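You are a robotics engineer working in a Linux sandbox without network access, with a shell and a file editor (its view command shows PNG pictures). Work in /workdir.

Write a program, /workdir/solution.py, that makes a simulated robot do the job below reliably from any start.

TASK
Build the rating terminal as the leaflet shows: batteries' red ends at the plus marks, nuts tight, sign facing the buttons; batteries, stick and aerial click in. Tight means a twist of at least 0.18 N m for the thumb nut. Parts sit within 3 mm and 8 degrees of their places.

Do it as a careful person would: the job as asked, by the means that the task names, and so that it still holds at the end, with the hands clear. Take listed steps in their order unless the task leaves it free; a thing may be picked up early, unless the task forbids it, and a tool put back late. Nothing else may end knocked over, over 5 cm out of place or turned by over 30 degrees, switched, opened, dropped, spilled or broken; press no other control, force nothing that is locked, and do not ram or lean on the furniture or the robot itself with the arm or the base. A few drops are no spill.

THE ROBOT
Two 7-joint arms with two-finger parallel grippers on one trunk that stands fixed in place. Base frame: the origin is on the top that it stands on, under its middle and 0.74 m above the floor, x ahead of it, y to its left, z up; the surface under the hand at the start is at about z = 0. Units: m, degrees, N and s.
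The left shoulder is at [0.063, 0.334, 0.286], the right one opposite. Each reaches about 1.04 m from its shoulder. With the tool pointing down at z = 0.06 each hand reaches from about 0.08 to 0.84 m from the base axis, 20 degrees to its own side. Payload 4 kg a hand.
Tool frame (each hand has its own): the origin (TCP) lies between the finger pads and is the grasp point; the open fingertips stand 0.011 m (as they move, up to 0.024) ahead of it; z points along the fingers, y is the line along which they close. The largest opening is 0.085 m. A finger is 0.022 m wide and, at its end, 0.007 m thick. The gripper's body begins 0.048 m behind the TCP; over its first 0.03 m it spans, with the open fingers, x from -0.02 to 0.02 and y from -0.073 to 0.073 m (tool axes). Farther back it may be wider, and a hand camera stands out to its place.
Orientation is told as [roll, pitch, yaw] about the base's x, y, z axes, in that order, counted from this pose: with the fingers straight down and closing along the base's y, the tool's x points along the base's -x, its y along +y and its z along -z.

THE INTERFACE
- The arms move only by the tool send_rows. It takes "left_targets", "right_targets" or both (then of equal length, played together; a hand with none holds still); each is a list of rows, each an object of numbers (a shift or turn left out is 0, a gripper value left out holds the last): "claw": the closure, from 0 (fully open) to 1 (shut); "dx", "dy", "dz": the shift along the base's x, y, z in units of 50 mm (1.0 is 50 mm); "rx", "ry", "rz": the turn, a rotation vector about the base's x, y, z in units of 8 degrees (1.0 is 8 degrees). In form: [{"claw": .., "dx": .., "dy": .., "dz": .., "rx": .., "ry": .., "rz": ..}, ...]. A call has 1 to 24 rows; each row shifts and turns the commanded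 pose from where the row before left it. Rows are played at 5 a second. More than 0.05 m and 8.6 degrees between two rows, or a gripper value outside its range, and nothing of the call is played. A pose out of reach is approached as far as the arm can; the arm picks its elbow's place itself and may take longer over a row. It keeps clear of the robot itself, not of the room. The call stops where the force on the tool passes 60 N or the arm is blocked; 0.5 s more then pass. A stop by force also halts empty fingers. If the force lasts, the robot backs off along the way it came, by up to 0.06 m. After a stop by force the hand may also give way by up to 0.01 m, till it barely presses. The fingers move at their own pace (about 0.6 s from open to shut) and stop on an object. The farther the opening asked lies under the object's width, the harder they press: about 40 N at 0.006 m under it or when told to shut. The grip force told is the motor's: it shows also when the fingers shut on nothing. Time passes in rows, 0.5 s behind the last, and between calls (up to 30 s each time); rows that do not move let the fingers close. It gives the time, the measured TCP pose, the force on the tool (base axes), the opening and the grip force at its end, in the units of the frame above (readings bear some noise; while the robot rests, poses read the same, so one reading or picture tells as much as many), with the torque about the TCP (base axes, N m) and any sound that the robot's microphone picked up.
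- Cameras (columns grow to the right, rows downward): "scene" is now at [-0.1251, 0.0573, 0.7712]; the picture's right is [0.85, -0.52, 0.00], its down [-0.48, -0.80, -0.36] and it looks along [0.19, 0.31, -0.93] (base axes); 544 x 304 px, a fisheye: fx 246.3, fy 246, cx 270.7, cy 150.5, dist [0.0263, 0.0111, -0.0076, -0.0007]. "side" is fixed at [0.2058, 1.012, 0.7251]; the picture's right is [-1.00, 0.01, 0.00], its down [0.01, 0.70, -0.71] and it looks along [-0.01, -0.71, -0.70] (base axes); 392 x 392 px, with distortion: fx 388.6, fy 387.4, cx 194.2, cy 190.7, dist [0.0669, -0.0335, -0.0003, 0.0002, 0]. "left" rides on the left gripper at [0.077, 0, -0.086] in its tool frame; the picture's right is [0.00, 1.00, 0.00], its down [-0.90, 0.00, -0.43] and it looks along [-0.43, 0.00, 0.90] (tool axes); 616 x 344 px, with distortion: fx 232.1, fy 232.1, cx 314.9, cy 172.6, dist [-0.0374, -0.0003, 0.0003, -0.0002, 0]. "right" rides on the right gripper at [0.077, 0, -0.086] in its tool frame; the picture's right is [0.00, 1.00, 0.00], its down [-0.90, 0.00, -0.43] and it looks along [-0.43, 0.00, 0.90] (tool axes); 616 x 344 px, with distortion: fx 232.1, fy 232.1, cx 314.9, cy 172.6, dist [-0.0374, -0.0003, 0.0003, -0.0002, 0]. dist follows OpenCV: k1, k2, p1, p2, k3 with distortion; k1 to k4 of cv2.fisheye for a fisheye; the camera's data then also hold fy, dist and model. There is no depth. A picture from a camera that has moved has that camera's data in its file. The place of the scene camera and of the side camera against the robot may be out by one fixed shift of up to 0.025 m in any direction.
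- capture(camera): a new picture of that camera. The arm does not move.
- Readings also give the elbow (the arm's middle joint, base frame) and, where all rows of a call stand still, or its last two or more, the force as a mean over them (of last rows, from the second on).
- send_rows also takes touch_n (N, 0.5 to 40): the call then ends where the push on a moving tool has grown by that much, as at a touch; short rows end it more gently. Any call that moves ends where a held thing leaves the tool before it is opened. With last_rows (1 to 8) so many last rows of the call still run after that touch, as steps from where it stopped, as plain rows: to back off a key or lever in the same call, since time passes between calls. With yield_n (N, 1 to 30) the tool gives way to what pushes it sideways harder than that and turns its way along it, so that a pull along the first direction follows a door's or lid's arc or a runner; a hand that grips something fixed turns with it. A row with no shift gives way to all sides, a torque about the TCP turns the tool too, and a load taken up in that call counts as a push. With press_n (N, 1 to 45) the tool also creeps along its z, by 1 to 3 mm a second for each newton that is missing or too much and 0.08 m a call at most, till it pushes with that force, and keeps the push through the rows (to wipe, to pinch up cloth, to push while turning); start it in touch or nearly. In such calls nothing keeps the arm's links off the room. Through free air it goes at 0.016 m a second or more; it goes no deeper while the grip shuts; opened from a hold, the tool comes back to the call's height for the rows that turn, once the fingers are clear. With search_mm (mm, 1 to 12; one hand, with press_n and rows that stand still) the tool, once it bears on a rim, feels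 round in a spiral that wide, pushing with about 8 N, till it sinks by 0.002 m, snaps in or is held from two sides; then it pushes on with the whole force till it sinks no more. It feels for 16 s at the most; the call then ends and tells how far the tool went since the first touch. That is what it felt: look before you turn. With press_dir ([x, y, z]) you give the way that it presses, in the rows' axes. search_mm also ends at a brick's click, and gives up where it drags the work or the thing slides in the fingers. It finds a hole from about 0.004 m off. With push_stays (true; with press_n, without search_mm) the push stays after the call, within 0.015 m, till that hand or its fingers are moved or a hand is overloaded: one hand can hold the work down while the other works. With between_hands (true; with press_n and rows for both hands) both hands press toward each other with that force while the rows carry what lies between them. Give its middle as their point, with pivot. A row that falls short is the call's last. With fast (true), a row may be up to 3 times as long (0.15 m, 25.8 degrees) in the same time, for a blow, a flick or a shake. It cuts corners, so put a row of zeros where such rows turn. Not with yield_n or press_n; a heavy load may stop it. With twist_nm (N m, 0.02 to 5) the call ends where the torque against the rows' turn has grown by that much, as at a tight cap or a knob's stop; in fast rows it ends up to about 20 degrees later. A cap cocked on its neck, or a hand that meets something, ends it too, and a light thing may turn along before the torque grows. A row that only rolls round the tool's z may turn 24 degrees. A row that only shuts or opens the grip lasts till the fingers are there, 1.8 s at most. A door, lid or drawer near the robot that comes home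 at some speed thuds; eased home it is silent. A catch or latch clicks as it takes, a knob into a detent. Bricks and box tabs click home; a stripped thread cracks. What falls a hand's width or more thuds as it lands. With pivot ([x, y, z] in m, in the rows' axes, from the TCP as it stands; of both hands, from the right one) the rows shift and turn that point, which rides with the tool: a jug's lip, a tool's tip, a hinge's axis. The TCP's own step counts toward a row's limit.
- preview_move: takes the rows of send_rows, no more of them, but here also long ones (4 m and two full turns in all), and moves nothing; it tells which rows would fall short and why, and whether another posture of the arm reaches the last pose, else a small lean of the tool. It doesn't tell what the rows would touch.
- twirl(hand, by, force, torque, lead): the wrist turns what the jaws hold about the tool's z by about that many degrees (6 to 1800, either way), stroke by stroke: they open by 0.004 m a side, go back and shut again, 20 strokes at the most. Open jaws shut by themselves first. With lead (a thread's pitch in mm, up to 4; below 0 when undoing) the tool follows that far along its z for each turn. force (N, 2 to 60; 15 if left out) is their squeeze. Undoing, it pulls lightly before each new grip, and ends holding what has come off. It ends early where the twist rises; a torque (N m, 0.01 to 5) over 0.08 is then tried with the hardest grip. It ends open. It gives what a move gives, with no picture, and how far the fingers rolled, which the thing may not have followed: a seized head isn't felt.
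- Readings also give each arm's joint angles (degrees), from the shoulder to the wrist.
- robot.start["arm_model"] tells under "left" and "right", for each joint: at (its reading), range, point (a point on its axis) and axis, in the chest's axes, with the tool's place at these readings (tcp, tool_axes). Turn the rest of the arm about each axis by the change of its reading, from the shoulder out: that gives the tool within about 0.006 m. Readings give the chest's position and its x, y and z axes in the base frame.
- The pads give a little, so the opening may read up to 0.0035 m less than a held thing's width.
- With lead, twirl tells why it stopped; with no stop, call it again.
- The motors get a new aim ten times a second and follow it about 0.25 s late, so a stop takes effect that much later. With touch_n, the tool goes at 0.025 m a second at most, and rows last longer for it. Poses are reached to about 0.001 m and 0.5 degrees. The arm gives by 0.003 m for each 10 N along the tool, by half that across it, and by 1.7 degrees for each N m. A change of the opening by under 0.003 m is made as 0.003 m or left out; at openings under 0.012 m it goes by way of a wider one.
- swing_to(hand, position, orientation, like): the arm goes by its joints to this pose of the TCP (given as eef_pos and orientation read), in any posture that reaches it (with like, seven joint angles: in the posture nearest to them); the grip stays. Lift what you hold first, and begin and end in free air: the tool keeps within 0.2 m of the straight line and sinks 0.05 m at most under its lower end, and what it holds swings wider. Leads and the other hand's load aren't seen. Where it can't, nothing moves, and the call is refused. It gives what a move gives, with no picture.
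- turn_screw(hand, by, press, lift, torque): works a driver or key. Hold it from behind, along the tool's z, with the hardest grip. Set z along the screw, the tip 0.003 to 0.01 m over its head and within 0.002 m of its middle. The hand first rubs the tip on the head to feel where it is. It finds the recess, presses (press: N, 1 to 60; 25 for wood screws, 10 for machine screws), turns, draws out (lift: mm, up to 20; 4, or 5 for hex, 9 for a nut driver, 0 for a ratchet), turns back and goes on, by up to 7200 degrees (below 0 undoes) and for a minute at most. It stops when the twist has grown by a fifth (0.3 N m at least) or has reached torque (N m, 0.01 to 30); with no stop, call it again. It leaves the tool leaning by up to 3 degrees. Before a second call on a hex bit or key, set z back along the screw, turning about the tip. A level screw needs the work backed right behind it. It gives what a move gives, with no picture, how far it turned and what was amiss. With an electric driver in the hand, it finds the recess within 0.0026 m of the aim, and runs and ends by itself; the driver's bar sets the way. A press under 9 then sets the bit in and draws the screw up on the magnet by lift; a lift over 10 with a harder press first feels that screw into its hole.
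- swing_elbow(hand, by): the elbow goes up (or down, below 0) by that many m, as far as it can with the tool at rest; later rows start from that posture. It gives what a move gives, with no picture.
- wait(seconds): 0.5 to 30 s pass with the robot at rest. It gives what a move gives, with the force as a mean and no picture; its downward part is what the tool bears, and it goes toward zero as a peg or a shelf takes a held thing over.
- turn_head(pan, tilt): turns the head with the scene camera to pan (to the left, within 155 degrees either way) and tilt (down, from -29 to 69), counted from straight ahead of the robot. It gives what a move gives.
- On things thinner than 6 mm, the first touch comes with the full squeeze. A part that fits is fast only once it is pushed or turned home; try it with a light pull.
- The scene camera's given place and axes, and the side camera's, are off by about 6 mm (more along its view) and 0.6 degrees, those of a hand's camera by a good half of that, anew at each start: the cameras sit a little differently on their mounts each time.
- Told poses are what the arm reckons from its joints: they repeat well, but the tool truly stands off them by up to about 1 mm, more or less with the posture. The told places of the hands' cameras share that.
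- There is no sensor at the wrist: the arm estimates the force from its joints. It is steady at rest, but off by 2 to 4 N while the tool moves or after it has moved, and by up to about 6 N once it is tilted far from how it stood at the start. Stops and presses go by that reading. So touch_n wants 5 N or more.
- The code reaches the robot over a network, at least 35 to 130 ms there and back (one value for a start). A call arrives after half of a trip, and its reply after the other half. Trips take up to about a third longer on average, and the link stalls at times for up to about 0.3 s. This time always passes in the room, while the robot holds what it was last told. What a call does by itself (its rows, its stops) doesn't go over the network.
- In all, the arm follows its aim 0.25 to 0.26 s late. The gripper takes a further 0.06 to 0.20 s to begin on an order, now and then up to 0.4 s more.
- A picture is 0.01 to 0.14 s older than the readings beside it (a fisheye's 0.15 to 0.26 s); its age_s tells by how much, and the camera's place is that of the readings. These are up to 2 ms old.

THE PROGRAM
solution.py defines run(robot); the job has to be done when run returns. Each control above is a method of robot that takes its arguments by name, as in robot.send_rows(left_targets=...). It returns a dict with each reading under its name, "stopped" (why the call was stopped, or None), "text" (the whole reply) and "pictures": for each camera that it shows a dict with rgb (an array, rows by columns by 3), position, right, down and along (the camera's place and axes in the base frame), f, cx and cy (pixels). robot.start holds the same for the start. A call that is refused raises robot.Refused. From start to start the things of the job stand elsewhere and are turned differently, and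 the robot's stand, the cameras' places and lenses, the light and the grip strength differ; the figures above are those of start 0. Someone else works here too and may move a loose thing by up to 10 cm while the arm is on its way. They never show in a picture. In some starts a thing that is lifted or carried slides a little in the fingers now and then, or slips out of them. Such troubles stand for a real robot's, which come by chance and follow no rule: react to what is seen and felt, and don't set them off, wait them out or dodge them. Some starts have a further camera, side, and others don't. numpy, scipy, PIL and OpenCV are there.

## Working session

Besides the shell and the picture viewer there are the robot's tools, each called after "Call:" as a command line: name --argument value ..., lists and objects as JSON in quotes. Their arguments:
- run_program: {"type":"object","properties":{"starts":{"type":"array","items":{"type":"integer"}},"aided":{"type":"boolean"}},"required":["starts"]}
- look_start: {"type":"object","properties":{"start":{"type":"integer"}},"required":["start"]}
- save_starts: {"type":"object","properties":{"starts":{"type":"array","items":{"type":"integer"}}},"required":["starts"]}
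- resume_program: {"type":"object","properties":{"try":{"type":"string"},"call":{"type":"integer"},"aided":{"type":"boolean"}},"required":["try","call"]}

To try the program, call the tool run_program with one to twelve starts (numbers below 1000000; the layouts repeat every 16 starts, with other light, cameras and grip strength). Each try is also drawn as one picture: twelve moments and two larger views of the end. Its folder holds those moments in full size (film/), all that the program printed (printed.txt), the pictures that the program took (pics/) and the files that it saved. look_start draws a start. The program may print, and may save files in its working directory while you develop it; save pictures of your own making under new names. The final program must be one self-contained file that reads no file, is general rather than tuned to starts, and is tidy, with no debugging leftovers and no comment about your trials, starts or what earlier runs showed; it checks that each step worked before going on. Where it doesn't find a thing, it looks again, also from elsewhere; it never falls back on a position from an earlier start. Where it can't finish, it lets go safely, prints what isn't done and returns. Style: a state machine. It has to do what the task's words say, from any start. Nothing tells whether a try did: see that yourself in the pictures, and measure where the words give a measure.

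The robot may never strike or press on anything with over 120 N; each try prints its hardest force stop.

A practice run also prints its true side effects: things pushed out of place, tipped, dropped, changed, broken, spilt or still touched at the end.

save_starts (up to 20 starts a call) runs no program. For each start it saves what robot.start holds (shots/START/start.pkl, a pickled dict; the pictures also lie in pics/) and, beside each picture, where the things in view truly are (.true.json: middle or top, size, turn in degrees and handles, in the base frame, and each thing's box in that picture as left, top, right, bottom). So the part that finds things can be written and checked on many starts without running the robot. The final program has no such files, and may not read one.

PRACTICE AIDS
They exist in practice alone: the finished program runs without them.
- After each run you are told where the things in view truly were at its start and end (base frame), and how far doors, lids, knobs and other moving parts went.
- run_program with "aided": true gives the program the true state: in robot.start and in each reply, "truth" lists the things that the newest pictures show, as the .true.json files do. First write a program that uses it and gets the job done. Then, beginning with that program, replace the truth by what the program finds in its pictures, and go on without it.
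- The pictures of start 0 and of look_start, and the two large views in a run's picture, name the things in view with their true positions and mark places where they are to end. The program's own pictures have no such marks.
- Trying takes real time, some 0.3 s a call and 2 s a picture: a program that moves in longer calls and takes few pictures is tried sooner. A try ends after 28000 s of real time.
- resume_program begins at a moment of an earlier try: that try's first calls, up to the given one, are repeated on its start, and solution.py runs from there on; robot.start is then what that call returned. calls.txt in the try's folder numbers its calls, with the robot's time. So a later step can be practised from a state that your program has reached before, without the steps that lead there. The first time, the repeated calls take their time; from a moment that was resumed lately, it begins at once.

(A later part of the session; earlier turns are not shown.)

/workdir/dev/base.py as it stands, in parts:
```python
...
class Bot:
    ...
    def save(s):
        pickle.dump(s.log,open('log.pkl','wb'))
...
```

```bash
cd /workdir; cat src/30_arm.py
```

```text
# --------------------------------------------------------------------------- the arms

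UPPER_ARM, FOREARM, WRIST = 0.4208, 0.3143, 0.3095


class Setback(Exception):
    """A move or a step did not turn out as planned."""


class NoWay(Setback):
    """An arm cannot get to where it should go."""


class NoGrasp(Setback):
    """No grasp fits around a part where it lies."""


class Astray(Setback):
    """The case is not where it was."""


class Stuck(Setback):
    """A part stands in its seat but does not go home."""


def pointing(position, yaw, pitch=0):
    """A tool pose that points down, turned by yaw and pitched about its closing axis."""
    return level(*position, yaw) @ frame(TOOL_DOWN) @ turn(EY, pitch)


def heading(T):
    """A tool's orientation as its yaw (degrees) and the rotation vector that tips it from upright."""
    attitude = Rotation.from_matrix(T[:3, :3] @ TOOL_DOWN)
    yaw = np.degrees(2 * np.arctan2(*attitude.as_quat()[2:]))
    return yaw, (Rotation.from_euler("z", -yaw, degrees=True) * attitude).as_rotvec()


def between(A, B, step=0.04, degrees=8.0):
    """Poses on the straight way from A (left out) to B."""
    far, turned = apart(A, B)
    count = max(1, int(np.ceil(max(far / step, turned / degrees) - 1e-6)))
    spin = to_twist(inverse(A) @ B)[3:]
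    return [moved(A @ from_twist(np.r_[0, 0, 0, spin * t]), (B[:3, 3] - A[:3, 3]) * t) for t in np.arange(1, count + 1) / count]


def row(A, B):
    step = (B[:3, 3] - A[:3, 3]) / 0.05
    spin = Rotation.from_matrix(B[:3, :3] @ A[:3, :3].T).as_rotvec(degrees=True) / 8
    return dict(zip(("dx", "dy", "dz", "rx", "ry", "rz"), np.r_[step, spin].tolist()))


def arch(start, goal, height, bulge, spin, timing):
    """A way that rises to height, crosses over with a bulge away from the robot and sinks to the goal.

    It turns by spin degrees; timing is the share of the crossing at which it does so, or None for all along.
    """
    (yaw, tipped), (_, tipped_at_goal) = heading(start), heading(goal)
    a, b = (np.r_[T[:2, 3], max(T[2, 3], height)] for T in (start, goal))
    keys = np.array([(0, 0), (1, 1)] if timing is None else [(0, 0), (timing, 0), (timing, 1), (1, 1)], float)
    sway = np.degrees(length(tipped_at_goal - tipped))
    poses = [start]
    for first, last in zip(keys, keys[1:]):
        crossed, turned = last - first
        count = int(np.ceil(max(crossed * (length(b - a) + 2 * bulge) / 0.036, np.hypot(turned * spin, crossed * sway) / 7.6)))
        for t, u in np.linspace(first, last, count + 1):
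            attitude = turn(EZ, yaw + u * spin) @ from_twist(np.r_[0, 0, 0, tipped + t * (tipped_at_goal - tipped)])
            poses.append(moved(attitude @ frame(TOOL_DOWN), a + t * (b - a) + np.sin(np.pi * t) * bulge * EX))
    way = [start]
    for pose in poses[1:] + [goal]:
        if np.abs(pose - way[-1]).max() > 1e-5:
            way += between(way[-1], pose, 0.045, 8.3)
    return way


class Linkage:
    """An arm's chain of joints. It foresees the postures that a way leads to: the arm follows with the least motion."""

    def __init__(self, model, chest):
        self.points = np.vstack([model["point"], model["tcp"]]) + chest
        self.axes, self.at, self.attitude = unit(model["axis"]), np.array(model["at"]), np.array(model["tool_axes"]).T
        self.ends = np.minimum(np.abs(model["range"]).max(1), (180, 180, 120, 180, 120, 180, 180))

    def chain(self, postures):
        """For rows of joint angles: the places of the joints and the TCP, the tool's attitude, and the Jacobian."""
        own = Rotation.from_rotvec(((postures - self.at).T[..., None] * self.axes[:, None]).reshape(-1, 3), degrees=True)
        turns = np.array(list(itertools.accumulate(own.as_matrix().reshape(7, -1, 3, 3), np.matmul)))
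        links = np.einsum("knij,kj->nki", turns, np.diff(self.points, axis=0))
        points = self.points[0] + np.pad(links.cumsum(1), ((0, 0), (1, 0), (0, 0)))
        hinges = np.einsum("knij,kj->nki", turns, self.axes)
        jacobian = np.concatenate([np.cross(hinges, points[:, -1:] - points[:, :-1]), hinges], 2).swapaxes(1, 2)
        return points, turns[-1] @ self.attitude, jacobian

    def toward(self, postures, pose):
        points, attitudes, J = self.chain(postures)
        miss = np.c_[pose[:3, 3] - points[:, -1], Rotation.from_matrix(pose[:3, :3] @ attitudes.swapaxes(1, 2)).as_rotvec()]
        motion = J.swapaxes(1, 2) @ np.linalg.solve(J @ J.swapaxes(1, 2) + 1e-5 * np.eye(6), miss[..., None])
        return postures + np.degrees(motion[..., 0])

    def swivels(self, posture, pose, count):
        """Postures that keep the tool at its pose, in order: count small steps to either side of the given one."""
        found = collections.deque([np.array(posture)])
        for side, add in ((-1, found.appendleft), (1, found.append)):
            posture = found[-1]
            free = side * np.linalg.svd(self.chain(posture[None])[2][0])[2][-1]
            for _ in range(count):
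                onward = np.linalg.svd(self.chain(posture[None])[2][0])[2][-1]
                free = onward * np.sign(onward @ free)
                posture = self.toward(posture[None] + 6 * free, pose)[0]
                add(posture)
        return np.array(found)

    def unease(self, postures, bodies):
        """For each posture: how near it is to the joints' ends or its elbow to a body (1 is too near), and how askew it is."""
        elbows = self.chain(postures)[0][:, 3]
        gaps = np.min([shape.gap(carry(inverse(T), elbows)) for shape, T in bodies], 0)
        spare = np.delete(self.ends - np.abs(postures), 3, 1).min(1)
        return np.maximum(np.maximum((0.13 - gaps) / 0.065, (30 - spare) / 28), 0), np.abs(postures[:, 2]) / 55


class Arm:
    """One arm with its gripper and hand camera. Poses are corrected by what that camera has shown."""

    def __init__(self, robot, readings, side):
        self.robot, self.readings, self.side = robot, readings, side
        self.sign = 1 if side == "left" else -1
        self.shoulder = np.array([0.06, 0.33 * self.sign, 0.2858])
        self.linkage = Linkage(readings["arm_model"][side], readings["chest position"])
        self.mount, self.offset, self.bias = NOMINAL_MOUNT, np.zeros(3), np.zeros(3)
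        self.aim = self.parking = self.pose
        self.other, self.clicked, self.barred = None, False, []

    def read(self, name):
        return self.readings[f"{self.side}_{name}"]

    @property
    def pose(self):
        attitude = Rotation.from_euler("xyz", self.read("orientation"), degrees=True).as_matrix()
        return frame(attitude @ TOOL_DOWN, self.read("eef_pos") + self.bias)

    @property
    def width(self):
        return float(np.clip(self.read("grip_width"), 0, FULL_OPENING + 0.0003))

    @property
    def force(self):
        return np.array(self.read("wrist_force"))

    @property
    def bodies(self):
        """Rough stand-ins for the hand and the elbow, as seen by the other arm."""
        hand = Shape([rod(0, 0, 100, -420, 25, UNSEEN, None)])
        return [(hand, self.pose), (Shape([rod(0, 0, 70, -70, 70, UNSEEN, None)]), frame(None, self.read("elbow")))]

    def postures(self, poses):
        """For each pose: how far the wrist is from the shoulder, how it is bent, how the hand is rolled and the forearm twisted."""
        poses = np.asarray(poses)
        fingers = poses[:, :3, 2]
        wrist = poses[:, :3, 3] - WRIST * fingers - self.shoulder
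        span = lengths(wrist)
        sag = np.arccos(np.clip((span ** 2 + FOREARM ** 2 - UPPER_ARM ** 2) / (2 * span * FOREARM), -1, 1))
        slope = (np.arcsin(wrist[:, 2] / span) - sag)[:, None]
        forearm = np.cos(slope) * unit(wrist * (1, 1, 0)) + np.sin(slope) * EZ
        hinge = np.cross(forearm, fingers)
        bend = np.arctan2(lengths(hinge), (forearm * fingers).sum(1))
        roll = np.arctan2((hinge * poses[:, :3, 0]).sum(1), -(hinge * poses[:, :3, 1]).sum(1))
        twist = np.arccos(np.clip((unit(hinge) * unit(np.cross(EZ, wrist))).sum(1), -1, 1))
        return span, np.degrees(bend), np.degrees(roll), np.degrees(twist)

    def strain(self, poses):
        """For each pose: 0 if it is reached with ease, more near the arm's limits, infinite beyond them."""
        span, bend, roll, twist = self.postures(poses)
        nearness = np.stack([(0.275 - span) / 0.03, (span - 0.69) / 0.032, (bend - 100) / 12, (20 - bend) / 17,
                             (np.abs(roll) - 135) / 38, (twist - 45) / 45])
        return np.where(nearness.max(0) > 1, np.inf, (np.maximum(nearness, 0) ** 2).sum(0))

    def crowded(self, poses):
        """For each pose: what it costs that it is near the other hand's parking place."""
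        gaps = np.min([lengths((poses[:, :3, 3] - back * poses[:, :3, 2] - self.other.parking[:3, 3])[:, :2]) for back in (0, WRIST)], 0)
        return np.where(gaps < 0.21, np.inf, (np.maximum(0.3 - gaps, 0) / 0.05) ** 2)

    def balks(self, poses):
        """For each pose: how often there was no way to one like it."""
        return sum((lengths((poses - T)[:, :3, 3]) < 0.09) & (np.abs(poses - T)[:, :3, :3].max((1, 2)) < 0.4) for T in self.barred)

    def take(self, reply):
        self.readings.update({name: value for name, value in reply.items() if name != "pictures"})
        heard = " ".join(line for line in reply["text"].splitlines() if line.startswith("heard"))
        for sound in re.findall("snap|click|pop", heard):  # a part pops as it comes out again
            self.clicked = sound != "pop"
        return reply["stopped"]

    def rows(self, poses):
        return [row(A, B) for A, B in zip([self.aim] + poses, poses)]

    def play(self, poses, **options):
        """Runs through the poses; gives the reason if the robot stopped short of the last."""
        for first in range(0, len(poses), 24):
            part = poses[first:first + 24]
            stopped = self.take(self.robot.send_rows(**{f"{self.side}_targets": self.rows(part)}, **options))
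            self.aim = self.pose if stopped or "press_n" in options else part[-1]
            if stopped:
                return stopped
        return None

    def follow(self, way):
        """Goes a way through free air, and makes up for a shortfall at its end."""
        for _ in range(3):
            stopped = self.play(way)
            far, turned = apart(self.pose, way[-1])
            if not stopped and far < 2.5 * MM and turned < 1.5:
                return
            self.aim = self.pose
            if stopped or far > 0.04 or length(self.force) > 12:
                break
            way = between(self.aim, way[-1])
        if not stopped or "blocked" in stopped:
            self.barred.append(way[-1])
        raise Setback(stopped) if stopped else NoWay(f"the {self.side} arm fell short")

    def line(self, goal, step=0.03):
        self.follow(between(self.aim, goal, step))

    def feel(self, goal, step, newtons):
        """Goes slowly toward the goal; tells whether the hand met something."""
        return bool(self.play(between(self.aim, goal, step), touch_n=newtons))

    def skim(self, width):
        """Feels for the table, and takes the height at which the closing fingertips will touch it at that opening."""
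        self.feel(moved(self.aim, -0.012 * EZ), MM, 6)
        self.line(moved(self.aim, (fingertip(self.width) - fingertip(width)) * self.aim[2, 2] * EZ))

    def press(self, newtons, rows=5, **options):
        self.play([self.aim] * rows, press_n=newtons, press_dir=[0, 0, -1], **options)

    def press_to_click(self):
        """Presses ever harder until something clicks, and eases off."""
        for newtons in (25, 36, 45):
            if not self.clicked:
                self.press(newtons)
        for _ in range(4):
            if not self.clicked and self.force[2] < 51:
                self.play([moved(self.aim, -MM * EZ)])
        self.aim = self.pose
        self.ease()

    def ease(self):
        """Takes the push off what the hand bears on."""
        for _ in range(6):
            if self.force[2] < 6:
                break
            self.play([moved(self.aim, (self.force[2] - 2) / 3 * MM * EZ)])
            self.aim = self.pose

    def held_fast(self):
        """Lifts what is between the fingers a little, and tells whether it resists; if so, the hand goes back down."""
        start = self.aim
        for _ in range(5):
            self.play([moved(self.aim, 3 * MM * EZ)])
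            if self.force[2] < -7:
                self.play(between(self.aim, start, 3 * MM))
                return True
        return False

    def grip(self, width):
        claw = float(np.clip(1 - width / FULL_OPENING, 0, 1))
        self.take(self.robot.send_rows(**{f"{self.side}_targets": [{"claw": claw}]}))

    def twirl(self, degrees, pitch, torque):
        """Screws what is between the fingers; gives how far they rolled, and the reason if they stopped short."""
        reply = self.robot.twirl(hand=self.side, by=float(degrees), force=25, torque=torque, lead=float(np.copysign(pitch, degrees)))
        stopped = self.take(reply)
        self.aim = self.pose
        return reply["fingers rolled"], stopped

    def wrench(self, degrees):
        """Turns what is between the fingers a little; gives the twist that it bore, by what letting go takes off."""
        opening, twists = self.width, []
        if self.read("joint angles")[-1] > 130:
            self.line(self.aim @ turn(EZ, -40))
        self.grip(0)
        self.play([self.aim @ turn(EZ, degrees)])
        for width in (0, opening):
            twists.append(self.read("torque")[2])
            self.grip(width)
        return np.mean(twists) - self.read("torque")[2]

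    def swing(self, goal, posture):
        orientation = Rotation.from_matrix(goal[:3, :3] @ TOOL_DOWN).as_euler("xyz", degrees=True)
        self.take(self.robot.swing_to(hand=self.side, position=(goal[:3, 3] - self.bias).tolist(),
                                      orientation=orientation.tolist(), like=np.array(posture, float).tolist()))
        self.aim = self.pose

    def untangle(self, goal):
        """Rises and goes to the goal by the joints, which brings them back from their ends."""
        self.play(between(self.aim, moved(self.aim, max(0, 0.28 - self.aim[2, 3]) * EZ), 0.03))
        self.swing(goal, (0, 10, 0, 100, 0, 70, 0))

    def look(self):
        reply = self.robot.capture(camera=self.side)
        self.take(reply)
        view = View(reply["pictures"][self.side], self.mount, self.width, self.offset)
        self.bias = self.bias + view.tool[:3, 3] - self.pose[:3, 3]
        self.aim = moved(self.aim, 0.6 * (view.tool[:3, 3] - self.aim[:3, 3]))
        return view

    def can_follow(self, way):
        """Asks the robot whether it can go this way without meeting itself."""
        stride = int(np.ceil(len(way) / 24))
        rows = self.rows(way[::-1][::stride][::-1])
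        return "every row is in reach" in self.robot.preview_move(**{f"{self.side}_targets": rows})["text"]

    def ways(self, start, goal, balls, bodies):
        """Ways from start to goal that the arm reaches and that keep clear of the bodies: the roomy and low ones first."""
        at_ends = clearance([start, goal], balls, bodies, 0.02) - 0.002
        rooms = [0.015, 0.002] + [at_ends] * (at_ends < 0.002)
        spin = wrap(heading(goal)[0] - heading(start)[0])
        for room, height, bulge, timing in itertools.product(rooms, (0, 0.11, 0.15, 0.2, 0.27, 0.36), (0, 0.07, 0.15), (None, 0.5, 0, 1)):
            if 0 < height < min(start[2, 3], goal[2, 3]):
                continue
            for degrees in (spin, spin - np.copysign(360, spin)):
                way, least = arch(start, goal, height, bulge, degrees, timing), min(room, at_ends)
                out_of_reach = np.isinf(self.strain(way))
                strays = out_of_reach[np.argmin(out_of_reach):].any()
                if strays or np.abs(np.diff(self.postures(way)[2])).max(initial=0) > 60 or clearance(way, balls, bodies, least) < least:
                    continue
                crossing = [pose for A, B in zip(way, way[1:]) for pose in between(A, B, 0.02, 5)
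                            if all(length((pose - end)[:2, 3]) > 0.02 or apart(pose, end)[1] > 12 for end in (start, goal))]
                if not crossing or clearance(crossing, balls, bodies, room) >= room:
                    yield way[1:] or way

    def set_elbow(self, way, bodies, now=24):
        """Swivels the elbow to where it will fare best along the way; tells whether it will do there."""
        pose, furniture = self.aim, [bodies[index] for index in unseen(bodies)]
        starts = self.linkage.swivels(self.read("joint angles"), pose, now)
        courses = np.array(list(itertools.accumulate(way, self.linkage.toward, initial=starts)))
        near, askew = (values.reshape(courses.shape[:2]) for values in self.linkage.unease(courses.reshape(-1, 7), furniture))
        on_the_swivel = np.r_[np.maximum.accumulate(near[0, now::-1])[:0:-1], np.maximum.accumulate(near[0, now:])]
        effort = np.abs(np.arange(len(starts)) - now)
        costs = 3 * near.max(0) ** 2 + (3 * near ** 2 + askew ** 2).mean(0) + askew[-1] ** 2 + 0.3 * (effort > 0) + 0.02 * effort
        costs[np.maximum(on_the_swivel, near.max(0)) > max(1, near[0, now] + 0.02)] = np.inf
        best = costs.argmin()
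        if np.isinf(costs[best]):
            return False
        for index in np.linspace(now, best, 1 + (effort[best] + 3) // 4)[1:]:
            self.swing(pose, starts[round(index)])
        return np.isfinite(costs[lengths(starts - self.read("joint angles")).argmin()])

    def travel(self, goal, bodies, load=np.zeros((0, 4)), onward=()):
        """Goes to the goal through free air, provided that it could go on from there through `onward`."""
        balls = np.concatenate([hand_balls(round(self.width, 3)), load])
        for way in itertools.islice(self.ways(self.aim, goal, balls, bodies), 0, 13, 4):
            if self.set_elbow(way + list(onward), bodies) and self.can_follow(way + list(onward)):
                self.follow(way)
                return
        self.barred.append(goal)
        raise NoWay(f"the {self.side} arm has no way there")
```

```bash
cd /workdir; python - <<'E'
from PIL import Image
import numpy as np
names=['736','757','761','764']
ims=[Image.open(f'runs/065_start152/pics/{n}_right.png').convert('RGB') for n in names]
w,h=ims[0].size
S=Image.new('RGB',(w*2,h*2))
for i,im in enumerate(ims): S.paste(im,((i%2)*w,(i//2)*h))
S=S.resize((int(w*2*1.3),int(h*2*1.3)),Image.LANCZOS)
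S.save('v/s152.png')
E
head -3 runs/065_start152/calls.txt; grep -n "^7[2-6]" runs/065_start152/calls.txt | cut -c1-150 | head -50
```

```text
1 1.1 s send_rows
2 2.1 s send_rows
3 2.2 s preview_move
72:72 101.0 s preview_move
73:73 104.9 s send_rows
74:74 104.9 s capture
75:75 106.3 s send_rows
76:76 106.4 s preview_move
720:720 1279.9 s send_rows
721:721 1281.5 s wait
722:722 1282.8 s send_rows
723:723 1282.8 s capture
724:724 1285.0 s preview_move
725:725 1286.1 s send_rows
726:726 1286.2 s capture
727:727 1287.2 s send_rows
728:728 1292.1 s send_rows
729:729 1293.0 s send_rows
730:730 1294.7 s send_rows
731:731 1295.6 s send_rows
732:732 1296.8 s send_rows
733:733 1296.9 s preview_move
734:734 1298.4 s send_rows
735:735 1299.3 s send_rows
736:736 1299.3 s capture
737:737 1299.4 s preview_move
738:738 1301.8 s send_rows
739:739 1301.8 s capture
740:740 1310.7 s send_rows
741:741 1310.8 s preview_move
742:742 1312.9 s send_rows
743:743 1312.9 s capture
744:744 1313.0 s preview_move
745:745 1314.6 s send_rows
746:746 1314.6 s capture
747:747 1314.7 s preview_move
748:748 1315.8 s send_rows
749:749 1315.9 s capture
750:750 1327.6 s preview_move
751:751 1331.7 s send_rows
752:752 1332.9 s send_rows
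753:753 1333.0 s preview_move
754:754 1337.2 s send_rows
755:755 1337.3 s capture
756:756 1337.4 s preview_move
757:757 1338.9 s send_rows
758:758 1338.9 s capture
759:759 1339.0 s preview_move
760:760 1340.9 s send_rows
761:761 1341.0 s capture
762:762 1350.2 s preview_move
763:763 1354.3 s send_rows
764:764 1355.0 s send_rows
```

View /workdir/v/s152.png

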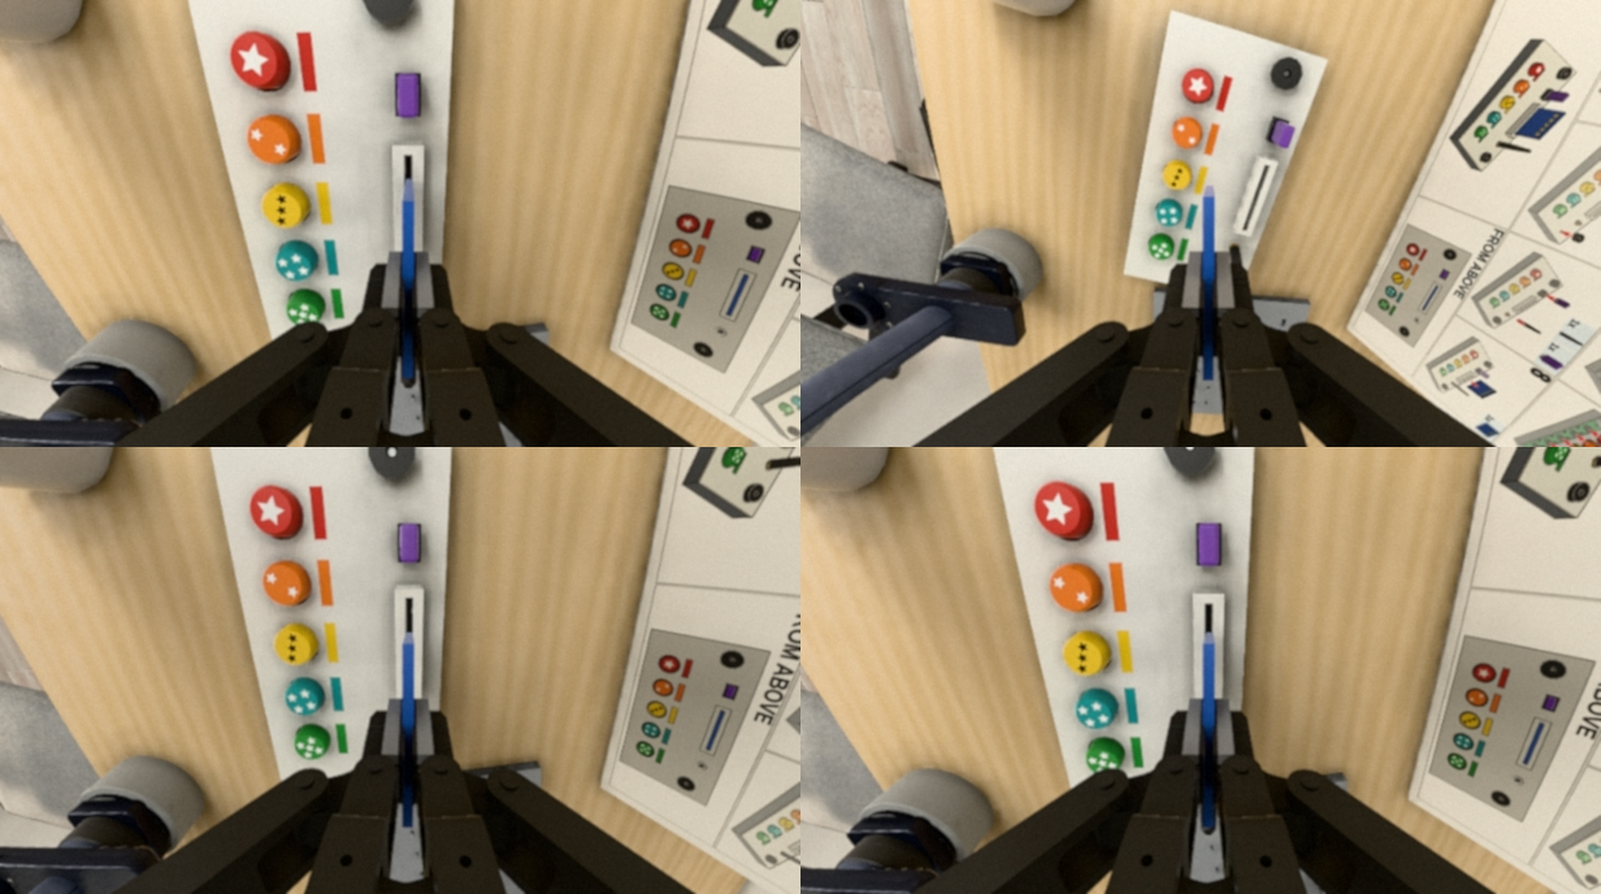

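```bash
cd /workdir; rm -rf src; cp -r /tmp/src_bak21 src; cat src/[0-4]*.py > solution.py; python -m py_compile solution.py && rm -rf __pycache__; awk 'length>140' solution.py | wc -l; wc solution.py; cp solution.py /tmp/final3.py; python -m pyflakes solution.py 2>&1 | head; grep -n "open(\|print(\|RESUME\|pickle\|truth" solution.py; cat src/00_head.py
```

```text
0
  2558  17116 135225 solution.py
python3.13: No module named pyflakes
1142:def sign_print(evidence, T):
1957:        if thing is self.sign and sign_print(Evidence(self.views, others), pose) < 1.2:
2542:        print(f"Not done: {', '.join(undone)} ({self.failed})." if undone else "The terminal is built.")
"""Builds the rating terminal with two arms and their hand cameras."""

import collections
import contextlib
import copy
import dataclasses
import functools
import itertools
import re

import cv2
import numpy as np
from scipy.ndimage import gaussian_filter1d
from scipy.spatial.transform import Rotation
```

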